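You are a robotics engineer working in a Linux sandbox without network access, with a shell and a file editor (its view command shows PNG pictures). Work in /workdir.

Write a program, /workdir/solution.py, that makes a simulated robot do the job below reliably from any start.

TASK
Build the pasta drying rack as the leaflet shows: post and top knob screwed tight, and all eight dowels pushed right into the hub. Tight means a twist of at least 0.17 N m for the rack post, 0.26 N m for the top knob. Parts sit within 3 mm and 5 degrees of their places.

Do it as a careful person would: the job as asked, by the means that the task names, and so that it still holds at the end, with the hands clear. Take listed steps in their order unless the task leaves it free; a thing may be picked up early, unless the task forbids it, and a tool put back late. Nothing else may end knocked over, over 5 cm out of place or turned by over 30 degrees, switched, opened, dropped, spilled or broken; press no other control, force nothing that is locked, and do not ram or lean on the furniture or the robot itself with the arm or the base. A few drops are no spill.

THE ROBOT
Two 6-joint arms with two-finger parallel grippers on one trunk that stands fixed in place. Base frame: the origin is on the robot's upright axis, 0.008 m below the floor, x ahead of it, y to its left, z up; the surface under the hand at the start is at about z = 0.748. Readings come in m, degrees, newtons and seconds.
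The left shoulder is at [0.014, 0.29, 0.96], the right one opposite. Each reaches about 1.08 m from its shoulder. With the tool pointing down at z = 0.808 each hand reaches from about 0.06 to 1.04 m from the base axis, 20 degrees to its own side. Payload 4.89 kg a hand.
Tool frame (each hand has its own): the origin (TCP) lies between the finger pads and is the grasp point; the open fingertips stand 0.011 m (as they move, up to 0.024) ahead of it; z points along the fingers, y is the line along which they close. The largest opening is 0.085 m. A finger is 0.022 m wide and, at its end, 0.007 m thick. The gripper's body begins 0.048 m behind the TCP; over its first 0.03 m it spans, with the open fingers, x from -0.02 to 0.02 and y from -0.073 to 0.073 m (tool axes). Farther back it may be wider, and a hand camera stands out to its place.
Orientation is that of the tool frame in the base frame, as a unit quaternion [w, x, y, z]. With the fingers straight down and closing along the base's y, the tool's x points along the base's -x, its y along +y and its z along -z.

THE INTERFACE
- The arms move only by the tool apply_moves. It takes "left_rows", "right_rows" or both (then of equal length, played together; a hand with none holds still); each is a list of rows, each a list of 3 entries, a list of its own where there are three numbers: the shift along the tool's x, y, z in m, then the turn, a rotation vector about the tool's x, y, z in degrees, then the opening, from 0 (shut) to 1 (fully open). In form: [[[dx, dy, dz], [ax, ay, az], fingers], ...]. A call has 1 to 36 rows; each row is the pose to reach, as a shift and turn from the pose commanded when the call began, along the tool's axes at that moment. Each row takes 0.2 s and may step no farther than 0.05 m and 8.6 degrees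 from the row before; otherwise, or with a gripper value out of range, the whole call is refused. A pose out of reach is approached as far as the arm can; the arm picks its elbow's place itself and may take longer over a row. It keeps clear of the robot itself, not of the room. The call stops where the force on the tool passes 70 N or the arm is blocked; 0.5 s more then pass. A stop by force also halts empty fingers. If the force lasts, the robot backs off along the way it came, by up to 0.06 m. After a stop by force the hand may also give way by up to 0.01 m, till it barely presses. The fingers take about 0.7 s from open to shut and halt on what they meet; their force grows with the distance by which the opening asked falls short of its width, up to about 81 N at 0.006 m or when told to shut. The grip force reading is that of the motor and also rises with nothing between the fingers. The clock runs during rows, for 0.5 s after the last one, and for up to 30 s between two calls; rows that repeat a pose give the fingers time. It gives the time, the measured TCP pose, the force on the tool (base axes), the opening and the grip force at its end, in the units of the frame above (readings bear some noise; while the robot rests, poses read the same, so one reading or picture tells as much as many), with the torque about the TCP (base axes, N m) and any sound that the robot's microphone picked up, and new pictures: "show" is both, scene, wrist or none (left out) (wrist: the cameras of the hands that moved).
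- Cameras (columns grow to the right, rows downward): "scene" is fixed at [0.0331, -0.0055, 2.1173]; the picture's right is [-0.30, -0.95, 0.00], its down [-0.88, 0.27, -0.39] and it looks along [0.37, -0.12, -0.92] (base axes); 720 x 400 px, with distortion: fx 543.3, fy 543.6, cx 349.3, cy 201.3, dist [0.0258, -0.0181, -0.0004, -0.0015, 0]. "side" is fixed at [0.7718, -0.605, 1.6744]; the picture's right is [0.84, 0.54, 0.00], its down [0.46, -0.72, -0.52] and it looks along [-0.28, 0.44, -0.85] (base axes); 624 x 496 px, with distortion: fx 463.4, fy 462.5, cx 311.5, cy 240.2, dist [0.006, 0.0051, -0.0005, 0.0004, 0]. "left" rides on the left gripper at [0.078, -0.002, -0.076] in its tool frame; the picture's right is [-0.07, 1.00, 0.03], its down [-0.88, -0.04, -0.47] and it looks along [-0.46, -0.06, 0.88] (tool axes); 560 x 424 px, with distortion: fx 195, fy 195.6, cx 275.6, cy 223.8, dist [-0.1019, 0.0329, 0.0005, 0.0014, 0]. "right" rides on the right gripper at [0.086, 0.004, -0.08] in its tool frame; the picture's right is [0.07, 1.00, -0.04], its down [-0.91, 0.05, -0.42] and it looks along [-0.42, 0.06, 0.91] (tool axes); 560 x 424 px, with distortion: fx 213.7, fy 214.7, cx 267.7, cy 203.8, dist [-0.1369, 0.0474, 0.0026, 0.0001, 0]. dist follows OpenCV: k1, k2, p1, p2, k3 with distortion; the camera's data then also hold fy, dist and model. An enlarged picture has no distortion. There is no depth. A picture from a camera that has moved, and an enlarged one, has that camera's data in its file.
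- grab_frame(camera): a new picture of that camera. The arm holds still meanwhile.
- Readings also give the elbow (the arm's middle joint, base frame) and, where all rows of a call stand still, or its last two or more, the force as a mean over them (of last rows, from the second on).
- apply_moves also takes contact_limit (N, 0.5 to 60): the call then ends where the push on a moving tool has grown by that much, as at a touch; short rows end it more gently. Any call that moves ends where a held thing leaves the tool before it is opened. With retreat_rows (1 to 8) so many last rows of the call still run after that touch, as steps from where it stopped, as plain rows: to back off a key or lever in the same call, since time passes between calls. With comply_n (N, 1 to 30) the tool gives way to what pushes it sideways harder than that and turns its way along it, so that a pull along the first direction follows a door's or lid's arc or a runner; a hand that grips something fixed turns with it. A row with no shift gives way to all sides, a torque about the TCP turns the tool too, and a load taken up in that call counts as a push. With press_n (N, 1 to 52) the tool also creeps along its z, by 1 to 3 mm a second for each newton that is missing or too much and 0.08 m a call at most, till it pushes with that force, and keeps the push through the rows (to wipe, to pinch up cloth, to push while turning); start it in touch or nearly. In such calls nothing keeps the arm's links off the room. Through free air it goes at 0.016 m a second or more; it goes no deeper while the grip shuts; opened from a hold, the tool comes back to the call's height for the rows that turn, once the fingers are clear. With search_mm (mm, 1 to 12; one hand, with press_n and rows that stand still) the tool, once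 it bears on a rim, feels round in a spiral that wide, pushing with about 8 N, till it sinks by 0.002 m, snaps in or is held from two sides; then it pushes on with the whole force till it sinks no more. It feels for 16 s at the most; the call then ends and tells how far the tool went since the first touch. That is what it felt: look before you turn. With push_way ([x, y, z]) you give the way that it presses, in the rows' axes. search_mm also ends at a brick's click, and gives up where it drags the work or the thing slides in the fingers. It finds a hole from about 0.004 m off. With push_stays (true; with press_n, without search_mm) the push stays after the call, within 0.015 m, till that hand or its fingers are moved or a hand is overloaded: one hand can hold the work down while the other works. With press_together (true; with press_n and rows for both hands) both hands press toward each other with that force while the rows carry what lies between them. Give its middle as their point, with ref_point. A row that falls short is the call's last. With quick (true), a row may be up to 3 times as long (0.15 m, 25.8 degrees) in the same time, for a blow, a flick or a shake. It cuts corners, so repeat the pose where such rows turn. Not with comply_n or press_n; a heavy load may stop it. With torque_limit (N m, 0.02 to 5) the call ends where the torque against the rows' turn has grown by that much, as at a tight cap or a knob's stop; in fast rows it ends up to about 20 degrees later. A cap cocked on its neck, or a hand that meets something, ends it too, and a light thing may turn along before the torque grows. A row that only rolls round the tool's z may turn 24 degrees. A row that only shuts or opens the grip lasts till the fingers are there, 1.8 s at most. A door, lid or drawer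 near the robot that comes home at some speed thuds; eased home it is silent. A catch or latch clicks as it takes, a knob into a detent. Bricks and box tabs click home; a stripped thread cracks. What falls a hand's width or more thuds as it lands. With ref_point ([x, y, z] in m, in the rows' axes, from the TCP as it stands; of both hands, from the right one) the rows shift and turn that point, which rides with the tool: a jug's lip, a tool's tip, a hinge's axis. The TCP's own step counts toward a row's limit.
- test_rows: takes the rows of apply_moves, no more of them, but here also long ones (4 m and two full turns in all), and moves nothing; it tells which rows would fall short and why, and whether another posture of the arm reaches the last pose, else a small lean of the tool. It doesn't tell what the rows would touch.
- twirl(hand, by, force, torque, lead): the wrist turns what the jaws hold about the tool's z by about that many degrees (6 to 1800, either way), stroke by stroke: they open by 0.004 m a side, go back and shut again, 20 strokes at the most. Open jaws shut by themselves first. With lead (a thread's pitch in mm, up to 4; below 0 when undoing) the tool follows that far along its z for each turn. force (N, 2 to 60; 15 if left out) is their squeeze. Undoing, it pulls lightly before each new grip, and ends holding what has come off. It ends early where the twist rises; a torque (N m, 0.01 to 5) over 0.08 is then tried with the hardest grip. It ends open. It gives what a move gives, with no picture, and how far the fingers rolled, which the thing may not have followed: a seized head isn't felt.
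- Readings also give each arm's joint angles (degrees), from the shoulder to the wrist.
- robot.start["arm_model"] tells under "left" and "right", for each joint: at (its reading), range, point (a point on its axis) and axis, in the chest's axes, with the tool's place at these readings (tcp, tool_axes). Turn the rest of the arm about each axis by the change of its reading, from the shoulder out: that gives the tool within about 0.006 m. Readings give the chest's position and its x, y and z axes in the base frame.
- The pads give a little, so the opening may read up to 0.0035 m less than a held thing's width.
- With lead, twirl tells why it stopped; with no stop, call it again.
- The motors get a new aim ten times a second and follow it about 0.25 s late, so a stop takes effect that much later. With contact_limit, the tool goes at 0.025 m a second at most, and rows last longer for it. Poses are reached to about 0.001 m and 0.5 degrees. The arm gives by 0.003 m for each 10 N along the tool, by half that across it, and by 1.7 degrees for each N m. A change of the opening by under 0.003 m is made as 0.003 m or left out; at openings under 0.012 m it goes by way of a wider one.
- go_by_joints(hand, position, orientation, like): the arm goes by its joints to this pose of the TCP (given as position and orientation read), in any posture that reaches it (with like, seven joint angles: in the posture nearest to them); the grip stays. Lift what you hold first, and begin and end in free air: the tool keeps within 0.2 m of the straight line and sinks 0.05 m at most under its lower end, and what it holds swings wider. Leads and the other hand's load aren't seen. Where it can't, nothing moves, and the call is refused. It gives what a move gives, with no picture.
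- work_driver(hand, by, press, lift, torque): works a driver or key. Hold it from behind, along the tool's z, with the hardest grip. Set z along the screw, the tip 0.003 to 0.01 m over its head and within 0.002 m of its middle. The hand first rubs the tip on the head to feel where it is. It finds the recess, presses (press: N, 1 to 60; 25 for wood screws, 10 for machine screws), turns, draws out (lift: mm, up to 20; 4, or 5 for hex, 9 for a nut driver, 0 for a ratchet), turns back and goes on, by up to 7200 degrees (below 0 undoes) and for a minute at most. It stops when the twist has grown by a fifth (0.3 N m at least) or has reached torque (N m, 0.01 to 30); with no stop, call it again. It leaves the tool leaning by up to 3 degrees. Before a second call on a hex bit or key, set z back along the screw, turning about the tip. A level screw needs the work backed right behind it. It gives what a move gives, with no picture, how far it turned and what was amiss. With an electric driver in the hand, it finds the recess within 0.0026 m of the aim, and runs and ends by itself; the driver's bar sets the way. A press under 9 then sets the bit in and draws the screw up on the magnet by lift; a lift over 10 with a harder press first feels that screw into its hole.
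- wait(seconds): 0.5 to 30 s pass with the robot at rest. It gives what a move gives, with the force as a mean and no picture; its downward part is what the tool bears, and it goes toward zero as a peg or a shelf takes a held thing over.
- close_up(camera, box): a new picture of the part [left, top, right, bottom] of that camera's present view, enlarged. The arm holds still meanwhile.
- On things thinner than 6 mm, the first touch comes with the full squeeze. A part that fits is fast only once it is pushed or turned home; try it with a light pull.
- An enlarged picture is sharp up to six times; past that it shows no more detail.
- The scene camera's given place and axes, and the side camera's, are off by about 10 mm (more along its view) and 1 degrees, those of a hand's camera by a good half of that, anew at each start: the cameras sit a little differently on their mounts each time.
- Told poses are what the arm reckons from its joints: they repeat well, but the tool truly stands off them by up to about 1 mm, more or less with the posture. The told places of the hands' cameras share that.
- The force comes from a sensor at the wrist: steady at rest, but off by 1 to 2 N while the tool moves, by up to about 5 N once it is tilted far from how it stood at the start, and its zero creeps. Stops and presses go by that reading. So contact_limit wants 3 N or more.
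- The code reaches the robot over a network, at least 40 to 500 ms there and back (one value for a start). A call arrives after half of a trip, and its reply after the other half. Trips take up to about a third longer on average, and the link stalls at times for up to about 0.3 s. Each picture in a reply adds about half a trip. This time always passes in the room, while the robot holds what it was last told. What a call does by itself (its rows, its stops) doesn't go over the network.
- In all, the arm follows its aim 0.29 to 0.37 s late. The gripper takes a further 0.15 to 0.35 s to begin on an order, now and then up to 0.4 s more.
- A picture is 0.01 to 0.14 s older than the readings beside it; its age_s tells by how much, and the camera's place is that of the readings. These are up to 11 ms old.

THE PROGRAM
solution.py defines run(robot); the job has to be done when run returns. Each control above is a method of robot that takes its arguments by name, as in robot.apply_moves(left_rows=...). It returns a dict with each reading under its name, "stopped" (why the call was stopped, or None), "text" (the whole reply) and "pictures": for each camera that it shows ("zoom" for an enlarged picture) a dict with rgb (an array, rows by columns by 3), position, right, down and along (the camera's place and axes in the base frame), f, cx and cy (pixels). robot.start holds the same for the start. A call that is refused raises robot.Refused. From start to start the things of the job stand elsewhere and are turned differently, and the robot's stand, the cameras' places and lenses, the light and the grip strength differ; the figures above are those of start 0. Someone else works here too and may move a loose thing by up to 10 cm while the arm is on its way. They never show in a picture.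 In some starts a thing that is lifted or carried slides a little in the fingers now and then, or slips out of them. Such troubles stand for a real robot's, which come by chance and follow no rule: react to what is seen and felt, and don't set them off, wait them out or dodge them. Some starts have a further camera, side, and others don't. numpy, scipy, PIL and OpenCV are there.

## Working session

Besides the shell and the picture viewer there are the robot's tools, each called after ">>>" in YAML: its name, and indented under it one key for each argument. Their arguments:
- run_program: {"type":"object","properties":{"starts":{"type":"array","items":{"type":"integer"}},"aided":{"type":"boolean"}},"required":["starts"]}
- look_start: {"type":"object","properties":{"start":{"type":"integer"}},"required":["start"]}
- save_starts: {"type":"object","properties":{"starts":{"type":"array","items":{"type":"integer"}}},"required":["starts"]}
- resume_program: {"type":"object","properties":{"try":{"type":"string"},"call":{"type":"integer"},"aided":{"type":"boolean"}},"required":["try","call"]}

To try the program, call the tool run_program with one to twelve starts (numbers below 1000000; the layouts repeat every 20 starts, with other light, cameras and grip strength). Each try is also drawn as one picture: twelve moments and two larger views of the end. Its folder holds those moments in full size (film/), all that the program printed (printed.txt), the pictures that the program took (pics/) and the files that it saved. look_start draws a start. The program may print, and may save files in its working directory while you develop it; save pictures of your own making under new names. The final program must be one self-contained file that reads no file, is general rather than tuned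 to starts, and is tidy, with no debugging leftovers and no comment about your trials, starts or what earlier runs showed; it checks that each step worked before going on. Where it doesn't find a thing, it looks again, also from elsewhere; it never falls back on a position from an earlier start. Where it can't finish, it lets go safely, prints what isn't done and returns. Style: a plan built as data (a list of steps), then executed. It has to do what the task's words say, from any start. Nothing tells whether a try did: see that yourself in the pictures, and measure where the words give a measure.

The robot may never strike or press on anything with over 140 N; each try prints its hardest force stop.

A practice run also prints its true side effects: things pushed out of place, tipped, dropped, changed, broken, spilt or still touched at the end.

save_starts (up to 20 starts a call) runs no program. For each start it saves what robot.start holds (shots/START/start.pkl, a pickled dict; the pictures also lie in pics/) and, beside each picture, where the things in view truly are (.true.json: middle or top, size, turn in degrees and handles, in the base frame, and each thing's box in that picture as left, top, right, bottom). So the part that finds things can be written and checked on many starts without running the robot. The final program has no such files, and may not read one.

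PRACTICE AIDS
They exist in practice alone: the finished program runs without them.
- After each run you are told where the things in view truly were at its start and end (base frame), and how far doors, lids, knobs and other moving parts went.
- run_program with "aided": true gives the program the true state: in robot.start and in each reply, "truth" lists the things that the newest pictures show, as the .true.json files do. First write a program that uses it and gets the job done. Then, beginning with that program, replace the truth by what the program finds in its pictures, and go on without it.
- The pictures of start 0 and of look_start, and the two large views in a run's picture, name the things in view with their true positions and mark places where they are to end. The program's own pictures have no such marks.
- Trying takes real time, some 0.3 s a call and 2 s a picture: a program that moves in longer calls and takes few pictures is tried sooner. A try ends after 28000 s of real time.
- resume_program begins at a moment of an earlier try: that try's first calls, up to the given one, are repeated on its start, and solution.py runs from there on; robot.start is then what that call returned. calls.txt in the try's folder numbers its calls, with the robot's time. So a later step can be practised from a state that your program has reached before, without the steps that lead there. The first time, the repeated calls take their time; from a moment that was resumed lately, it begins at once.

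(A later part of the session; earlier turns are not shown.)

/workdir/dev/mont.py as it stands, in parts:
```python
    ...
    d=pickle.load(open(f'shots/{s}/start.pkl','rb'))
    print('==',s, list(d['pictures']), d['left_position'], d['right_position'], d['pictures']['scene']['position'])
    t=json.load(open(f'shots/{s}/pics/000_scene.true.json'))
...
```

View /workdir/viz/scenes0.png

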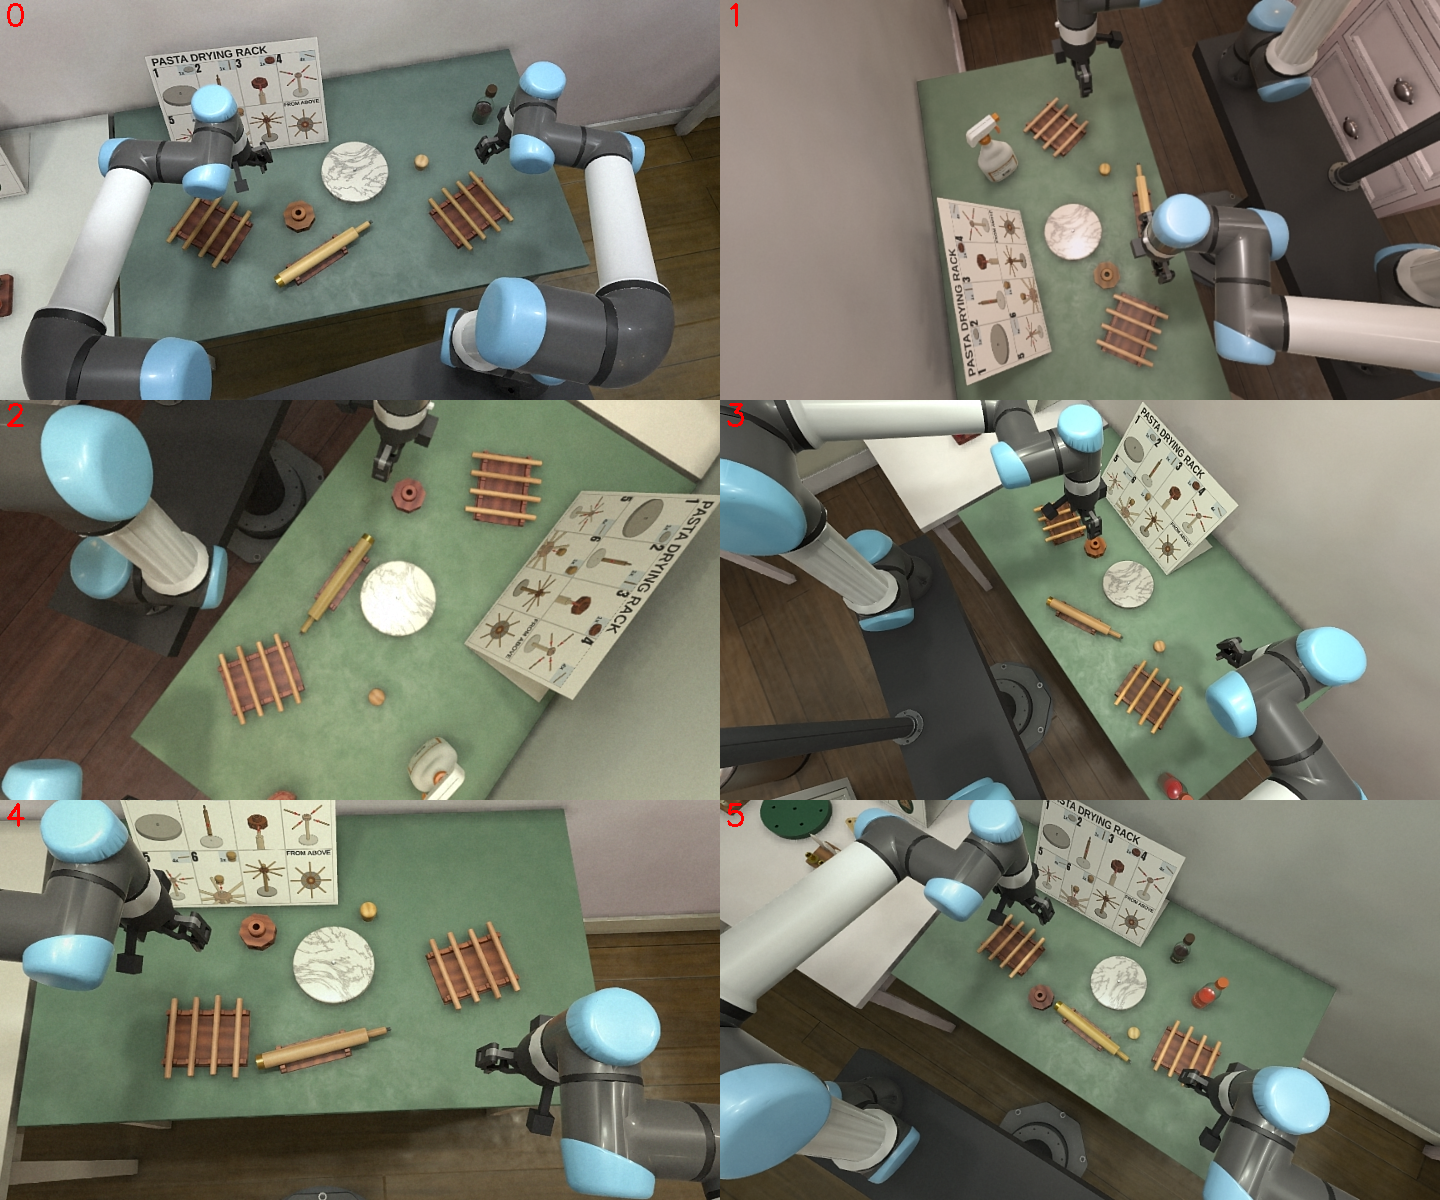

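View /workdir/viz/scenes1.png

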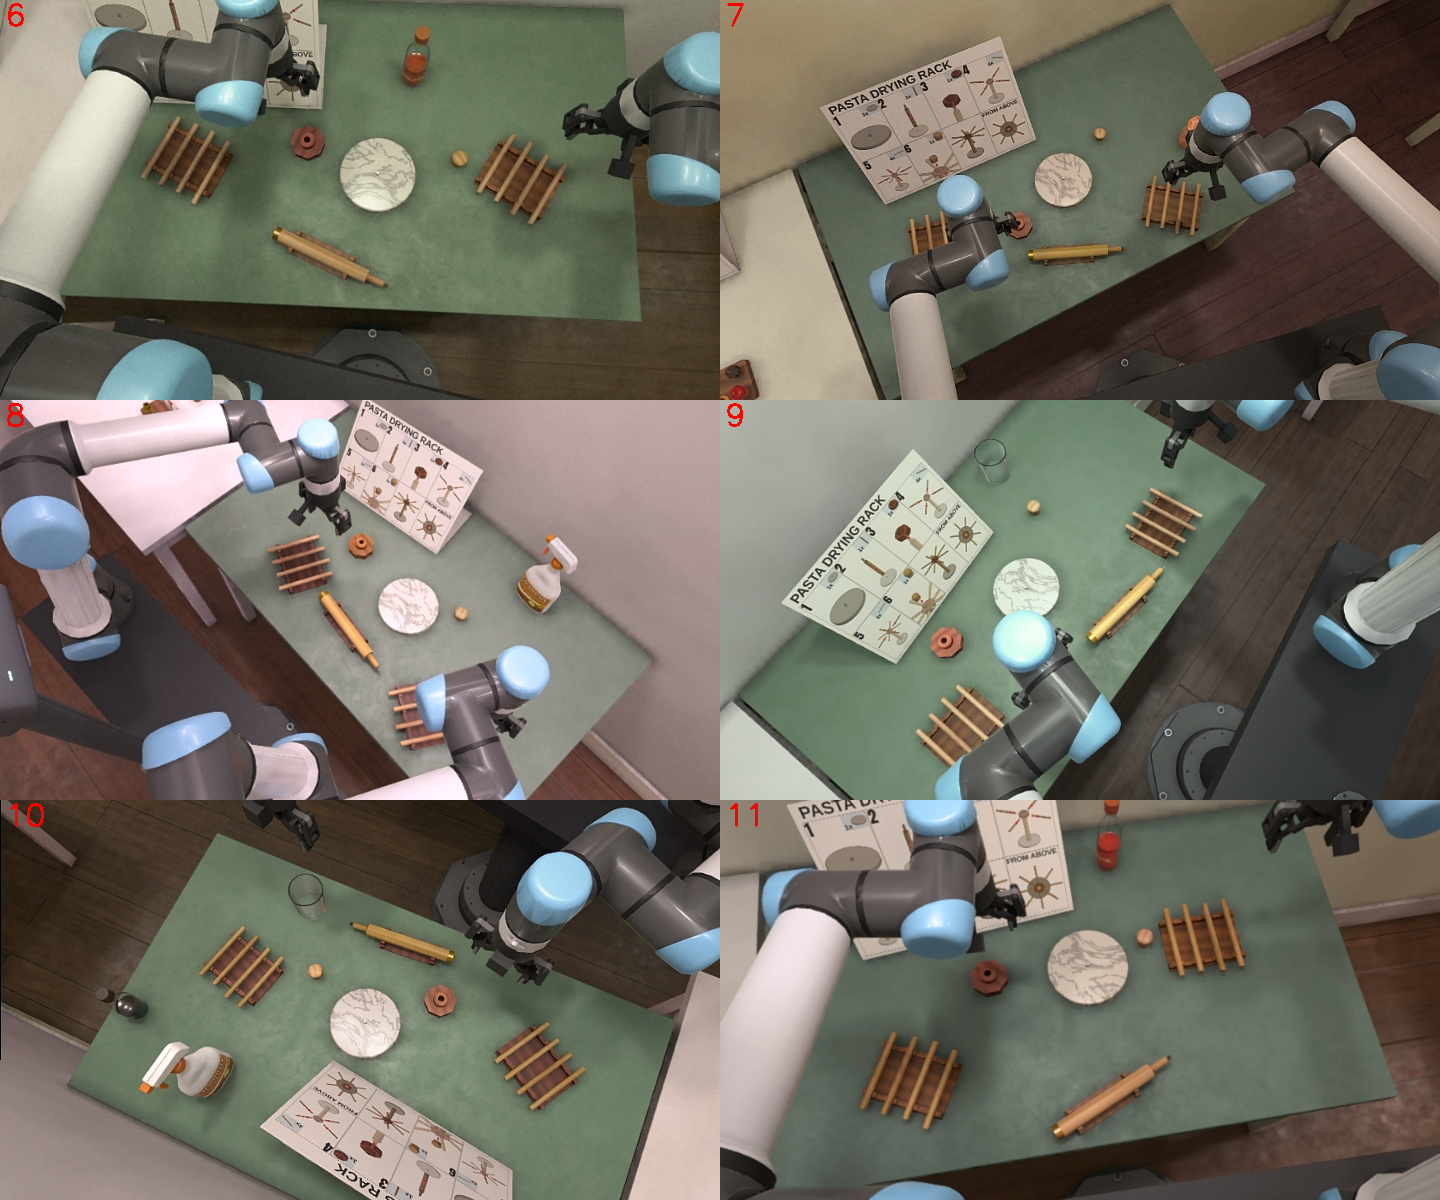

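View /workdir/viz/scenes2.png

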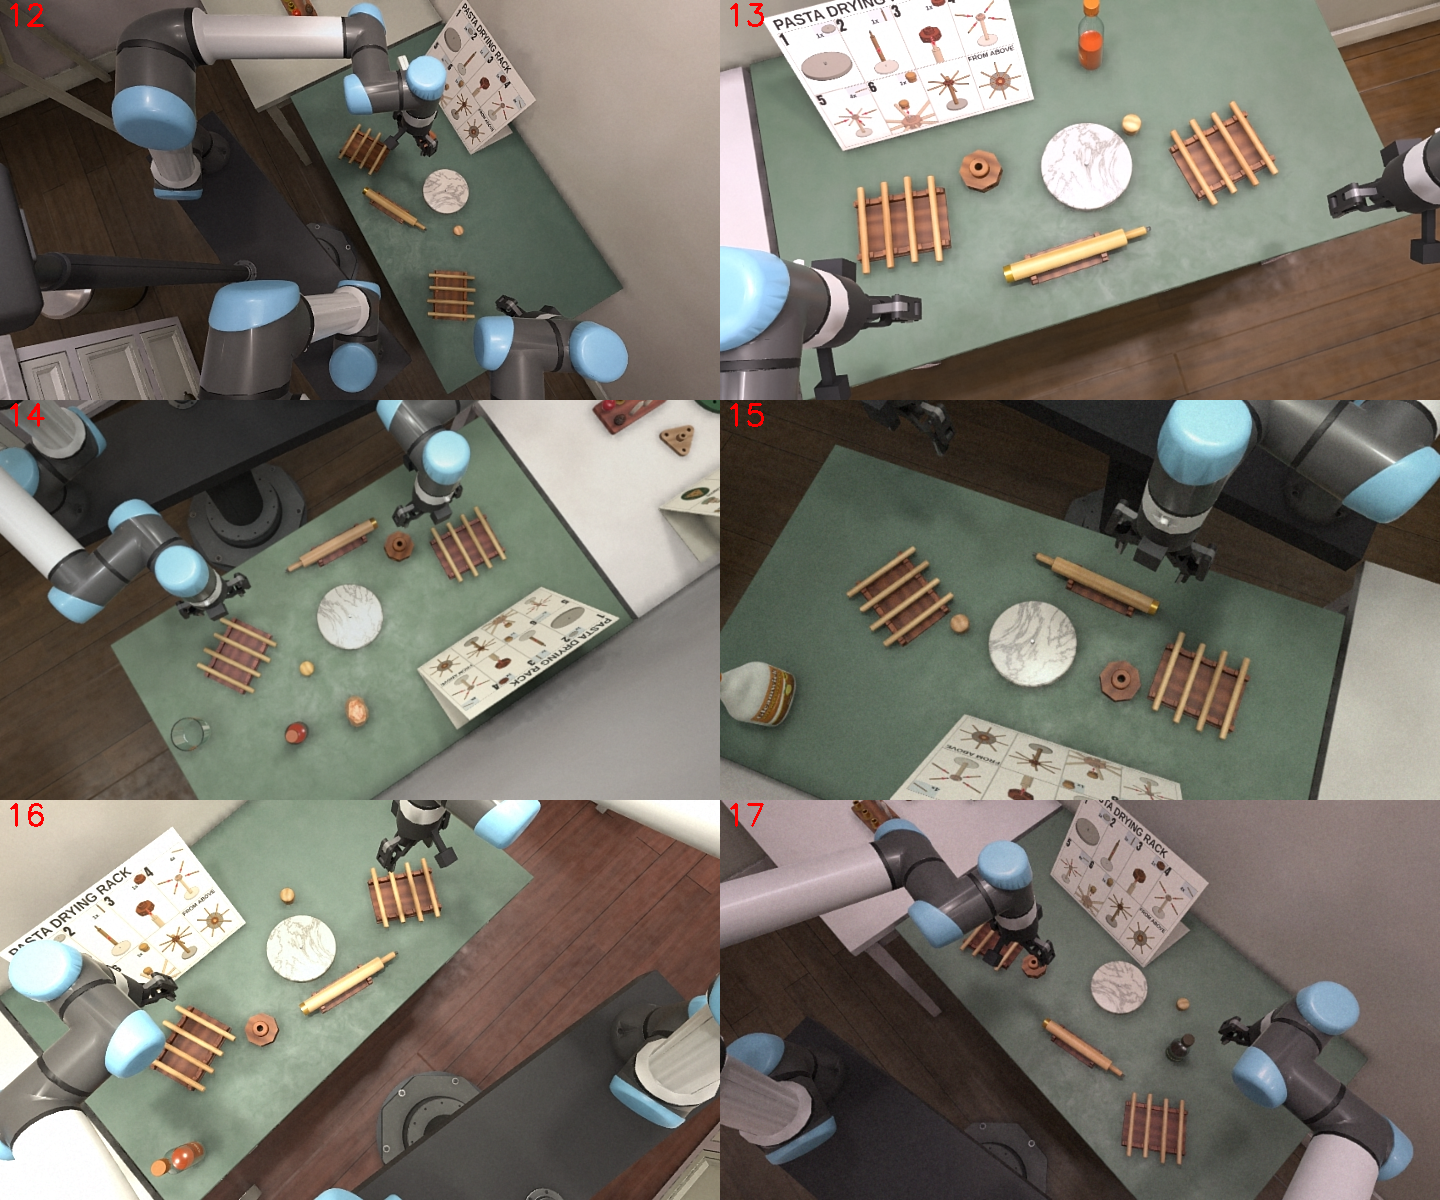

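```bash
cd /workdir && cat > solution.py <<'E'
import numpy as np, cv2, pickle
from PIL import Image
def run(robot):
    s=robot.start
    print(s.get('truth'))
    def cu(cam,box,name):
        r=robot.close_up(camera=cam,box=box)
        p=r['pictures']['zoom']
        print(name,{k:(v if k!='rgb' else v.shape) for k,v in p.items()}, r['text'])
        Image.fromarray(p['rgb']).save(name+'.png')
    cu('scene',[60,45,280,270],'leaf')
    cu('scene',[60,130,190,270],'leafa')
    cu('scene',[140,45,280,200],'leafb')
    cu('scene',[140,130,260,250],'leafc')
    cu('scene',[205,220,250,265],'hub')
    cu('scene',[360,160,450,250],'post')
    cu('scene',[295,90,335,130],'knob')
    cu('scene',[400,85,490,165],'cr')
E
```

```text
(no output)
```

>>> run_program:
  starts: [9]
  aided: true

```text
start 9: the program ran to its end; ended at 2 s after 8 calls; force stops 0; side effects: none; picture: runs/003_start9/film.png
truly, at the start (base frame, m): marble foot middle [0.749, -0.065, 0.747], turned -76.0 degrees; rack hub middle [0.833, 0.144, 0.751], turned -101.0 degrees; drying dowel middle [0.689, 0.344, 0.755], turned -97.0 degrees; drying dowel middle [0.686, 0.303, 0.755], turned -97.0 degrees; drying dowel middle [0.684, 0.262, 0.755], turned -97.0 degrees; drying dowel middle [0.673, 0.222, 0.755], turned -97.0 degrees; drying dowel middle [0.551, -0.336, 0.755], turned -90.0 degrees; drying dowel middle [0.553, -0.376, 0.755], turned -90.0 degrees; drying dowel middle [0.547, -0.418, 0.755], turned -90.0 degrees; drying dowel middle [0.55, -0.459, 0.755], turned -90.0 degrees; rack post middle [0.518, -0.16, 0.763], turned 167.0 degrees; top knob middle [0.857, -0.259, 0.748], turned 135.0 degrees; dowel cradle middle [0.55, -0.397, 0.743], turned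 -90.0 degrees; dowel cradle middle [0.684, 0.282, 0.743], turned -97.0 degrees; post cradle middle [0.523, -0.137, 0.746], turned -13.0 degrees; balsamic bottle middle [0.524, 0.454, 0.808], turned -179.0 degrees
truly, at the end (base frame, m): marble foot middle [0.749, -0.065, 0.747], turned -76.0 degrees; rack hub middle [0.833, 0.144, 0.751], turned -101.0 degrees; drying dowel middle [0.689, 0.344, 0.755], turned -97.0 degrees; drying dowel middle [0.686, 0.303, 0.755], turned -97.0 degrees; drying dowel middle [0.684, 0.262, 0.755], turned -97.0 degrees; drying dowel middle [0.673, 0.222, 0.755], turned -97.0 degrees; drying dowel middle [0.551, -0.336, 0.755], turned -90.0 degrees; drying dowel middle [0.553, -0.376, 0.755], turned -90.0 degrees; drying dowel middle [0.547, -0.418, 0.755], turned -90.0 degrees; drying dowel middle [0.55, -0.459, 0.755], turned -90.0 degrees; rack post middle [0.518, -0.16, 0.763], turned 167.0 degrees; top knob middle [0.857, -0.259, 0.748], turned 135.0 degrees; dowel cradle middle [0.55, -0.397, 0.743], turned -90.0 degrees; dowel cradle middle [0.684, 0.282, 0.743], turned -97.0 degrees; post cradle middle [0.523, -0.137, 0.746], turned -13.0 degrees; balsamic bottle middle [0.524, 0.454, 0.808], turned -179.0 degrees
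 0, 'foot_top_z': [0.732, 0.883]}]
leaf {'position': array([0.4232, 0.1579, 1.8206]), 'right': array([-0.851 , -0.5251,  0.    ]), 'down': array([-0.499 ,  0.8087, -0.3114]), 'along': array([ 0.1635, -0.265 , -0.9503]), 'f': 821.2, 'cx': 661.0, 'cy': 265.6, 'age_s': 0.024, 'rgb': (399, 720, 3)} 1.78 times; it has an f, cx and cy of its own
leafa {'position': array([0.4232, 0.1579, 1.8206]), 'right': array([-0.851 , -0.5251,  0.    ]), 'down': array([-0.499 ,  0.8087, -0.3114]), 'along': array([ 0.1635, -0.265 , -0.9503]), 'f': 1322.0, 'cx': 1063.9, 'cy': 185.4, 'age_s': 0.045, 'rgb': (399, 720, 3)} 2.87 times; it has an f, cx and cy of its own
leafb {'position': array([0.4232, 0.1579, 1.8206]), 'right': array([-0.851 , -0.5251,  0.    ]), 'down': array([-0.499 ,  0.8087, -0.3114]), 'along': array([ 0.1635, -0.265 , -0.9503]), 'f': 1192.6, 'cx': 779.3, 'cy': 385.9, 'age_s': 0.036, 'rgb': (399, 720, 3)} 2.58 times; it has an f, cx and cy of its own
leafc {'position': array([0.4232, 0.1579, 1.8206]), 'right': array([-0.851 , -0.5251,  0.    ]), 'down': array([-0.499 ,  0.8087, -0.3114]), 'along': array([ 0.1635, -0.265 , -0.9503]), 'f': 1538.3, 'cx': 934.4, 'cy': 216.3, 'age_s': 0.024, 'rgb': (399, 720, 3)} 3.33 times; it has an f, cx and cy of its own
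hub {'position': array([0.4232, 0.1579, 1.8206]), 'right': array([-0.851 , -0.5251,  0.    ]), 'down': array([-0.499 ,  0.8087, -0.3114]), 'along': array([ 0.1635, -0.265 , -0.9503]), 'f': 4100.1, 'cx': 1651.4, 'cy': -219.6, 'age_s': 0.036, 'rgb': (399, 720, 3)} 8.89 times; it has an f, cx and cy of its own
post {'position': array([0.4232, 0.1579, 1.8206]), 'right': array([-0.851 , -0.5251,  0.    ]), 'down': array([-0.499 ,  0.8087, -0.3114]), 'along': array([ 0.1635, -0.265 , -0.9503]), 'f': 2046.3, 'cx': 220.0, 'cy': 155.8, 'age_s': 0.031, 'rgb': (399, 720, 3)} 4.43 times; it has an f, cx and cy of its own
knob {'position': array([0.4232, 0.1579, 1.8206]), 'right': array([-0.851 , -0.5251,  0.    ]), 'down': array([-0.499 ,  0.8087, -0.3114]), 'along': array([ 0.1635, -0.265 , -0.9503]), 'f': 4611.6, 'cx': 942.4, 'cy': 1048.1, 'age_s': 0.019, 'rgb': (399, 720, 3)} 9.99 times; it has an f, cx and cy of its own
cr {'position': array([0.4232, 0.1579, 1.8206]), 'right': array([-0.851 , -0.5251,  0.    ]), 'down': array([-0.499 ,  0.8087, -0.3114]), 'along': array([ 0.1635, -0.265 , -0.9503]), 'f': 2305.8, 'cx': 2.8, 'cy': 548.9, 'age_s': 0.037, 'rgb': (399, 720, 3)} 5.00 times; it has an f, cx and cy of its own
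```

```bash
cd /workdir && ls -R runs/003_start9 | head -60; cat runs/003_start9/calls.txt; cat > dev/tile.py <<'E'
import sys, numpy as np, cv2
from PIL import Image
# usage: tile.py out cols scale files...
out,cols,scale=sys.argv[1],int(sys.argv[2]),float(sys.argv[3])
ims=[]
for f in sys.argv[4:]:
    im=np.array(Image.open(f).convert('RGB'))
    im=cv2.resize(im,None,fx=scale,fy=scale,interpolation=cv2.INTER_AREA if scale<1 else cv2.INTER_CUBIC)
    cv2.putText(im,f.split('/')[-1][:-4],(3,14),0,0.45,(255,255,0),1)
    ims.append(im)
H=max(i.shape[0] for i in ims);W=max(i.shape[1] for i in ims)
rows=(len(ims)+cols-1)//cols
o=np.zeros((rows*H,cols*W,3),np.uint8)
for k,i in enumerate(ims):
    o[k//cols*H:k//cols*H+i.shape[0],k%cols*W:k%cols*W+i.shape[1]]=i
Image.fromarray(o).save(out)
E
cd runs/003_start9; python3 ../../dev/tile.py /workdir/viz/t.png 2 1 $(find . -name 'leaf*.png' -o -name hub.png -o -name post.png -o -name knob.png -o -name cr.png | sort)
```

```text
runs/003_start9:
calls.txt
cr.png
film
film.png
hub.png
knob.png
leaf.png
leafa.png
leafb.png
leafc.png
pics
post.png
printed.txt
solution.py

runs/003_start9/film:
00_0s.png
01_0s.png
02_0s.png
03_0s.png
04_0s.png
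05_0s.png
06_2s.png
07_2s.png
08_2s.png
09_2s.png
10_2s.png
11_2s.png

runs/003_start9/pics:
000_left.json
000_left.png
000_right.json
000_right.png
000_scene.json
000_scene.png
000_side.json
000_side.png
001_zoom.json
001_zoom.png
002_zoom.json
002_zoom.png
003_zoom.json
003_zoom.png
004_zoom.json
004_zoom.png
005_zoom.json
005_zoom.png
006_zoom.json
006_zoom.png
007_zoom.json
007_zoom.png
008_zoom.json
008_zoom.png
1 0.1 s close_up
2 0.4 s close_up
3 0.7 s close_up
4 1.0 s close_up
5 1.3 s close_up
6 1.7 s close_up
7 2.0 s close_up
8 2.4 s close_up
```

View /workdir/viz/t.png

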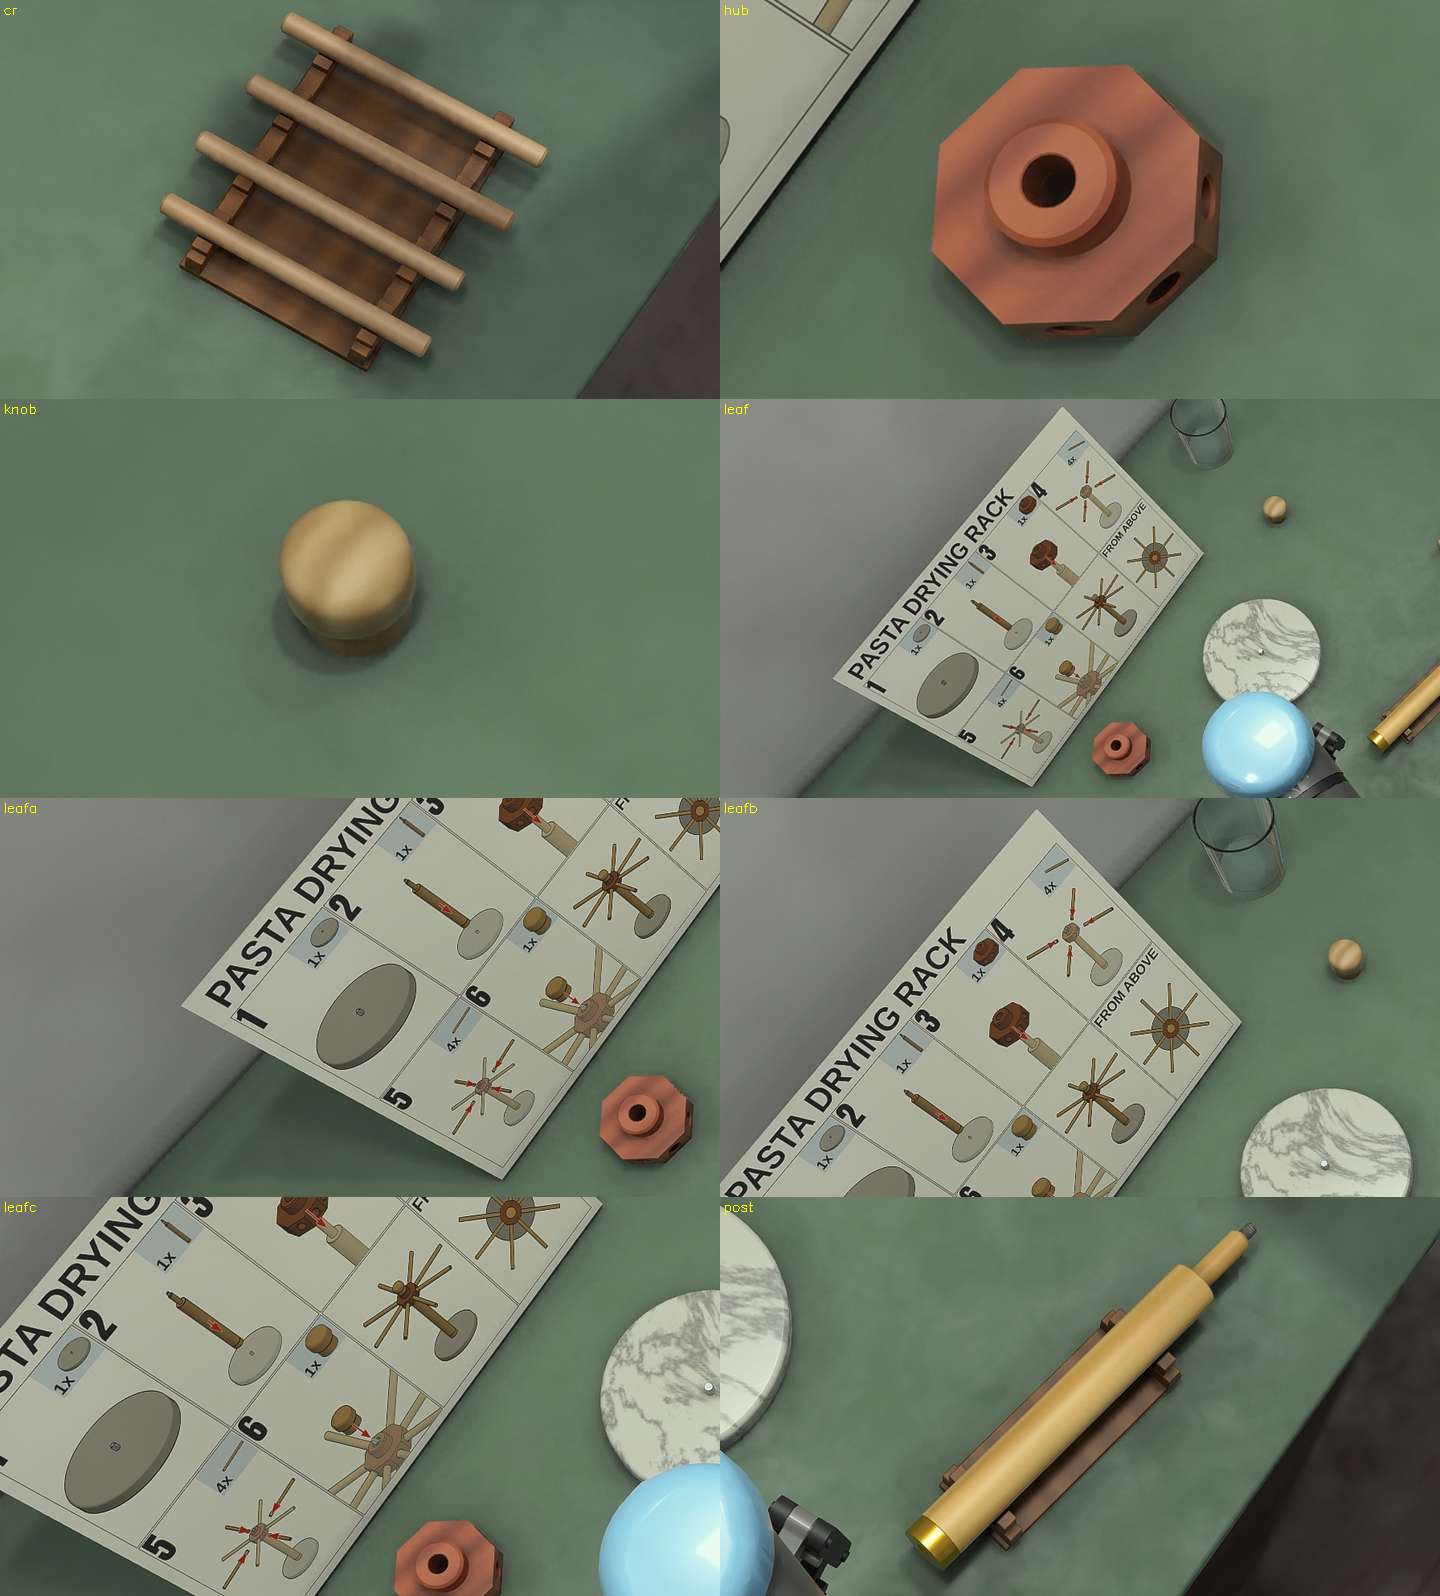

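```bash
cd /workdir && cat > dev/lib0.py <<'E'
import numpy as np, cv2, pickle, time
from PIL import Image
from scipy.spatial.transform import Rotation as Rot
np.set_printoptions(precision=4,suppress=True,linewidth=160)
Z=np.array([0,0,1.])
def unit(v): v=np.asarray(v,float); return v/np.linalg.norm(v)
def q2R(q): return Rot.from_quat([q[1],q[2],q[3],q[0]]).as_matrix()
def R2q(R): x,y,z,w=Rot.from_matrix(R).as_quat(); return [float(w),float(x),float(y),float(z)]
def rot(axis,deg): return Rot.from_rotvec(unit(axis)*np.radians(deg)).as_matrix()
def frame(z,x):
    z=unit(z); x=unit(np.asarray(x,float)-z*np.dot(x,z)); return np.column_stack([x,np.cross(z,x),z])
def hd(deg): a=np.radians(deg); return np.array([np.cos(a),np.sin(a),0])
def down(yaw,tilt=0):
    # camera on side -hd(yaw); fingers lean toward hd(yaw) by tilt
    t=np.radians(tilt); h=hd(yaw)
    return frame(-Z*np.cos(t)+h*np.sin(t), -h*np.cos(t)-Z*np.sin(t))
class Bot:
    def __init__(s,robot):
        s.r=robot; s.last=robot.start; s.n=0
        s.open={h:min(1,robot.start[h+'_grip_width']/0.085) for h in('left','right')}
        s.truth=robot.start.get('truth')
    def pose(s,h): return np.array(s.last[h+'_position']),q2R(s.last[h+'_orientation'])
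    def call(s,name,quiet=False,**k):
        r=getattr(s.r,name)(**k); s.n+=1
        if 'left_position' in r: s.last=r
        if r.get('truth'): s.truth=r['truth']
        return r
    def rep(s,h,tag=''):
        r=s.last
        extra=[l for l in r['text'].split('\n') if not l.startswith(('left_','right_','chest','clock'))]
        print(f"[{s.n}] t={r['clock']} {tag} {h} p={r[h+'_position']} F={r[h+'_ft_force']} T={r[h+'_ft_torque']} w={r[h+'_grip_width']} gf={r[h+'_gripper_force']} q={r[h+'_joint angles']} stop={r['stopped']} {extra}")
    def rows(s,h,wps,step=0.04,astep=8,g=None):
        p0,R0=s.pose(h); out=[]; pa,Ra=p0,R0
        if g is not None: s.open[h]=g
        for p,R in wps:
            p=np.array(p,float); R=Ra if R is None else R
            rv=Rot.from_matrix(Ra.T@R).as_rotvec()
            n=max(1,int(np.ceil(max(np.linalg.norm(p-pa)/step,np.degrees(np.linalg.norm(rv))/astep))))
            for i in range(1,n+1):
                pi=pa+(p-pa)*i/n; Ri=Ra@Rot.from_rotvec(rv*i/n).as_matrix()
                out.append((pi,Ri))
            pa,Ra=p,R
        return out
    def torows(s,h,poses):
        p0,R0=s.pose(h)
        return [[(R0.T@(p-p0)).tolist(),np.degrees(Rot.from_matrix(R0.T@R).as_rotvec()).tolist(),float(s.open[h])] for p,R in poses]
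    def move(s,h,*wps,step=0.04,astep=8,g=None,hold=0,tag='',**k):
        poses=s.rows(h,wps,step,astep,g); poses+=[poses[-1]]*hold
        while poses:
            r=s.call('apply_moves',**{h+'_rows':s.torows(h,poses[:36])},**k); poses=poses[36:]
            if r['stopped']: break
        s.rep(h,tag+' err=%s'%(np.round((s.pose(h)[0]-np.array(wps[-1][0]))*1000,1)))
        return r
    def rel(s,h,rows,tag='',**k):
        r=s.call('apply_moves',**{h+'_rows':[[list(map(float,a)),list(map(float,b)),float(s.open[h])] for a,b in rows]},**k); s.rep(h,tag); return r
    def still(s,h,n=1,**k): return s.rel(h,[([0,0,0],[0,0,0])]*n,**k)
    def grip(s,h,g,n=1):
        s.open[h]=g; return s.still(h,n,tag='grip')
    def joints(s,h,p,R,like=None):
        k=dict(hand=h,position=list(map(float,p)),orientation=R2q(R))
        if like is not None: k['like']=list(map(float,like))
        r=s.call('go_by_joints',**k); s.rep(h,'joints'); return r
    def thing(s,name): return [t for t in s.truth if t['name']==name]
    def frame(s,cam,name=None):
        p=s.call('grab_frame',camera=cam)['pictures'][cam]
        if name: save(p,name)
        return p
    def zoom(s,cam,pt,k,name=None,pic=None):
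        pic=pic or s.frame(cam)
        u,v=project(pic,np.array([pt]))[0]; H,W=pic['rgb'].shape[:2]
        w,hh=W/k/2,H/k/2
        u=np.clip(u,w,W-w); v=np.clip(v,hh,H-hh)
        p=s.call('close_up',camera=cam,box=[float(u-w),float(v-hh),float(u+w),float(v+hh)])['pictures']['zoom']
        if name: save(p,name)
        return p
def save(p,name):
    Image.fromarray(p['rgb']).save(name+'.png'); pickle.dump(p,open(name+'.pkl','wb'))
def project(c,P):
    d=np.asarray(P,float)-c['position']; z=d@c['along']; x=d@c['right']/z; y=d@c['down']/z
    if c.get('dist') is not None:
        k1,k2,p1,p2,k3=c['dist']; r=x*x+y*y; g=1+r*(k1+r*(k2+r*k3))
        x,y=x*g+2*p1*x*y+p2*(r+2*x*x),y*g+p1*(r+2*y*y)+2*p2*x*y
    return np.stack([c['cx']+c['f']*x,c['cy']+c.get('fy',c['f'])*y],-1)
E
cat > dev/e1.py <<'E'
def run(robot):
    import os; print(os.getcwd(), os.path.exists('/workdir/dev/lib0.py'))
    b=Bot(robot)
    hub=np.array(b.thing('rack hub')[0]['centre']); foot=np.array(b.thing('marble foot')[0]['centre']); knob=np.array(b.thing('top knob')[0]['centre']); post=np.array(b.thing('rack post')[0]['centre'])
    for t in b.truth: print(t)
    # leaflet
    b.move('left',([0.6,0.1,1.1],down(0,20)),show='wrist')
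    pic=b.frame('left','L0')
    for i,(yy,xx,zz) in enumerate([(-0.1,0.9,0.93),(0.1,0.9,0.93),(-0.1,0.83,0.82),(0.1,0.83,0.82)]):
        b.zoom('left',[xx,yy,zz],4,f'leaf{i}',pic)
    # hub from side: camera low
    R=down(-30,55); cam=hub+np.array([0,0,0.035])-hd(-30)*0.17
    p=cam-R@np.array([0.078,0,-0.076])+np.array([0,0,0.05])
    b.move('left',(p+[0,0,0.1],R),(p,R))
    pic=b.frame('left','L1'); b.zoom('left',hub,4,'hub1',pic); b.zoom('left',foot+[0,0,0.01],6,'foot1',pic); b.zoom('left',knob,6,'knob1',pic)
    b.zoom('left',post+hd(108)*0.145,5,'postend',pic)
    pic=b.frame('scene','S1'); b.zoom('scene',b.pose('left')[0]-0.07*R[:,2],3,'grip1',pic)
    pic=b.frame('side','S2'); b.zoom('side',b.pose('left')[0]-0.07*R[:,2],3,'grip2',pic)
    b.move('left',(p+[0,0,0.15],R),([0.5,0.3,1.05],down(0)))
    R=down(40,55); cam=knob+np.array([0,0,0.035])-hd(40)*0.17
    p=cam-R@np.array([0.086,0,-0.08])+np.array([0,0,0.05])
    b.move('right',(p+[0,0,0.1],R),(p,R))
    pic=b.frame('right','R1'); b.zoom('right',knob,6,'knob2',pic); b.zoom('right',foot+[0,0,0.01],6,'foot2',pic)
    print(b.last['text'])
    print(robot.test_rows(right_rows=[[[0,0,0.9],[0,0,0],1]]))
E
cat dev/lib0.py dev/e1.py > solution.py
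```

```text
(no output)
```

>>> run_program:
  starts: [0]
  aided: true

```text
start 0: the program ran to its end; ended at 16 s after 22 calls; force stops 0; side effects: none; picture: runs/004_start0/film.png
truly, at the start (base frame, m): marble foot middle [0.659, -0.197, 0.765], turned 9.0 degrees; rack hub middle [0.574, -0.019, 0.77], turned -90.0 degrees; drying dowel middle [0.656, 0.264, 0.774], turned -134.0 degrees; drying dowel middle [0.626, 0.228, 0.774], turned -134.0 degrees; drying dowel middle [0.595, 0.192, 0.774], turned -134.0 degrees; drying dowel middle [0.558, 0.164, 0.774], turned -134.0 degrees; drying dowel middle [0.439, -0.394, 0.774], turned -71.0 degrees; drying dowel middle [0.458, -0.438, 0.774], turned -71.0 degrees; drying dowel middle [0.466, -0.483, 0.774], turned -71.0 degrees; drying dowel middle [0.484, -0.526, 0.774], turned -71.0 degrees; rack post middle [0.455, -0.06, 0.784], turned 18.0 degrees; top knob middle [0.634, -0.382, 0.766], turned 11.0 degrees; dowel cradle middle [0.462, -0.46, 0.76], turned -71.0 degrees; dowel cradle middle [0.609, 0.211, 0.76], turned -134.0 degrees; tumbler middle [0.577, -0.676, 0.794], turned 122.0 degrees; balsamic bottle middle [0.73, -0.597, 0.824], turned 98.0 degrees
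truly, at the end (base frame, m): marble foot middle [0.659, -0.197, 0.765], turned 9.0 degrees; rack hub middle [0.574, -0.019, 0.77], turned -90.0 degrees; drying dowel middle [0.656, 0.264, 0.774], turned -134.0 degrees; drying dowel middle [0.626, 0.228, 0.774], turned -134.0 degrees; drying dowel middle [0.595, 0.192, 0.774], turned -134.0 degrees; drying dowel middle [0.558, 0.164, 0.774], turned -134.0 degrees; drying dowel middle [0.439, -0.394, 0.774], turned -71.0 degrees; drying dowel middle [0.458, -0.438, 0.774], turned -71.0 degrees; drying dowel middle [0.466, -0.483, 0.774], turned -71.0 degrees; drying dowel middle [0.484, -0.526, 0.774], turned -71.0 degrees; rack post middle [0.455, -0.06, 0.784], turned 18.0 degrees; top knob middle [0.634, -0.382, 0.766], turned 11.0 degrees; dowel cradle middle [0.462, -0.46, 0.76], turned -71.0 degrees; balsamic bottle middle [0.73, -0.597, 0.824], turned 98.0 degrees; tumbler middle [0.577, -0.676, 0.794], turned 122.0 degrees; dowel cradle middle [0.609, 0.211, 0.76], turned -134.0 degrees
fall short': 'row 1 (row 1: joint 2 at its end (1 is at the shoulder); short by 0.278 m and 0.0 degrees; no clear posture reaches the last pose from here)', 'truth': [{'name': 'marble foot', 'centre': [0.659, -0.197, 0.765], 'size': [0.184, 0.184, 0.035], 'yaw': 9.0, 'tilt': 0, 'foot_top_z': [0.748, 0.783]}, {'name': 'rack hub', 'centre': [0.574, -0.019, 0.77], 'size': [0.078, 0.078, 0.043], 'yaw': -90.0, 'tilt': 0, 'foot_top_z': [0.748, 0.791]}, {'name': 'drying dowel', 'centre': [0.656, 0.264, 0.774], 'size': [0.013, 0.013, 0.173], 'yaw': -134.0, 'tilt': 90, 'foot_top_z': [0.767, 0.781]}, {'name': 'drying dowel', 'centre': [0.626, 0.228, 0.774], 'size': [0.013, 0.013, 0.173], 'yaw': -134.0, 'tilt': 90, 'foot_top_z': [0.767,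 0.781]}, {'name': 'drying dowel', 'centre': [0.595, 0.192, 0.774], 'size': [0.013, 0.013, 0.173], 'yaw': -134.0, 'tilt': 90, 'foot_top_z': [0.767, 0.781]}, {'name': 'drying dowel', 'centre': [0.558, 0.164, 0.774], 'size': [0.013, 0.013, 0.173], 'yaw': -134.0, 'tilt': 90, 'foot_top_z': [0.767, 0.781]}, {'name': 'drying dowel', 'centre': [0.439, -0.394, 0.774], 'size': [0.013, 0.013, 0.173], 'yaw': -71.0, 'tilt': 90, 'foot_top_z': [0.767, 0.781]}, {'name': 'drying dowel', 'centre': [0.458, -0.438, 0.774], 'size': [0.013, 0.013, 0.173], 'yaw': -71.0, 'tilt': 90, 'foot_top_z': [0.767, 0.781]}, {'name': 'drying dowel', 'centre': [0.466, -0.483, 0.774], 'size': [0.013, 0.013, 0.173], 'yaw': -71.0, 'tilt': 90, 'foot_top_z': [0.767, 0.781]}, {'name': 'drying dowel', 'centre': [0.484, -0.526, 0.774], 'size': [0.013, 0.013, 0.173], 'yaw': -71.0, 'tilt': 90, 'foot_top_z': [0.767, 0.781]}, {'name': 'rack post', 'centre': [0.455, -0.06, 0.784], 'size': [0.032, 0.032, 0.291], 'yaw': 18.0, 'tilt': 90, 'foot_top_z': [0.766, 0.801]}, {'name': 'top knob', 'centre': [0.634, -0.382, 0.766], 'size': [0.039, 0.039, 0.037], 'yaw': 11.0, 'tilt': 0, 'foot_top_z': [0.748, 0.785]}, {'name': 'dowel cradle', 'centre': [0.462, -0.46, 0.76], 'size': [0.179, 0.126, 0.025], 'yaw': -71.0, 'tilt': 0, 'foot_top_z': [0.748, 0.773]}, {'name': 'balsamic bottle', 'centre': [0.73, -0.597, 0.824], 'size': [0.05, 0.05, 0.151], 'yaw': 98.0, 'tilt': 0, 'foot_top_z': [0.748, 0.899]}, {'name': 'tumbler', 'centre': [0.577, -0.676, 0.794], 'size': [0.08, 0.078, 0.092], 'yaw': 122.0, 'tilt': 0, 'foot_top_z': [0.748, 0.84]}, {'name': 'dowel cradle', 'centre': [0.609, 0.211, 0.76], 'size': [0.179, 0.126, 0.025], 'yaw': -134.0, 'tilt': 0, 'foot_top_z': [0.748, 0.773]}], 'pictures': {}}
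```

```bash
cd /workdir/runs/004_start0; grep -v "^{'name" printed.txt | cut -c1-330; python3 ../../dev/tile.py /workdir/viz/t.png 3 1 leaf0.png leaf1.png leaf2.png leaf3.png hub1.png foot1.png knob2.png postend.png R1.png;  python3 ../../dev/tile.py /workdir/viz/t2.png 2 1 grip1.png grip2.png
```

```text
/workdir/runs/004_start0 True
[1] t=1.4  err=[-0.1  0.   0.4] left p=[0.5999, 0.1, 1.1004] F=[0.0, -0.2, -0.4] T=[0.01, -0.01, 0.02] w=0.0852 gf=0.2 q=[21.0, 8.7, 0.0, 93.7, 121.1, 97.0, 19.9] stop=None ["left joints allow a turn about the tool's z of: [190.0, -150.0]"]
[7] t=5.3  err=[-0.3  0.6 -1. ] left p=[0.5191, 0.0131, 0.8743] F=[0.2, -1.2, 0.2] T=[0.12, 0.04, 0.15] w=0.0852 gf=0.0 q=[28.5, 34.6, 0.0, 130.5, 220.1, 89.0, -1.2] stop=None ["left joints allow a turn about the tool's z of: [170.0, -170.0]"]
[17] t=12.1  err=[ 1.8  0.1 -0.6] left p=[0.5018, 0.3001, 1.0494] F=[0.0, -0.1, 0.1] T=[0.01, -0.01, 0.01] w=0.0852 gf=0.1 q=[-2.0, -5.8, 0.0, 109.3, 103.3, 89.7, -2.0] stop=None ["left joints allow a turn about the tool's z of: [170.0, -170.0]"]
[18] t=15.2  err=[-0.1  0.4 -0.1] right p=[0.5917, -0.417, 0.8755] F=[1.1, -0.9, 0.2] T=[0.04, 0.05, 0.12] w=0.0852 gf=0.0 q=[-37.7, 21.2, 0.0, 139.9, 178.0, 37.0, -69.2] stop=None ["right joints allow a turn about the tool's z of: [240.0, -100.0]"]
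clock: 15.2
left_position: [0.5018, 0.3003, 1.0494]
left_orientation: [-0.001, 0.0, 1.0, -0.003]
left_ft_force: [-0.3, 0.0, 0.3]
left_ft_torque: [0.0, -0.04, 0.01]
left_grip_width: 0.0852
left_gripper_force: 0.1
left_joint angles: [-2.0, -5.9, 0.0, 109.3, 103.3, 89.7, -2.0]
left_elbow: [0.017, 0.4111, 1.3829]
right_position: [0.5917, -0.417, 0.8755]
right_orientation: [0.434, -0.303, 0.834, 0.157]
right_ft_force: [1.1, -0.9, 0.2]
right_ft_torque: [0.04, 0.05, 0.12]
right_grip_width: 0.0852
right_gripper_force: 0.0
right_joint angles: [-37.7, 21.2, 0.0, 139.9, 178.0, 37.0, -69.2]
right_elbow: [0.1861, -0.5079, 1.3561]
right joints allow a turn about the tool's z of: [240.0, -100.0]
chest position: [-0.0, 0.0001, 0.9602]
chest axes: [[1.0, 0.0, 0.0001], [0.0, 1.0, -0.0001], [-0.0001, 0.0001, 1.0]]
{'stopped': None, 'text': 'right hand would fall short: row 1 (row 1: joint 2 at its end (1 is at the shoulder); short by 0.278 m and 0.0 degrees; no clear posture reaches the last pose from here)', 'right hand would fall short': 'row 1 (row 1: joint 2 at its end (1 is at the shoulder); short by 0.278 m and 0.0 degrees; no clear
```

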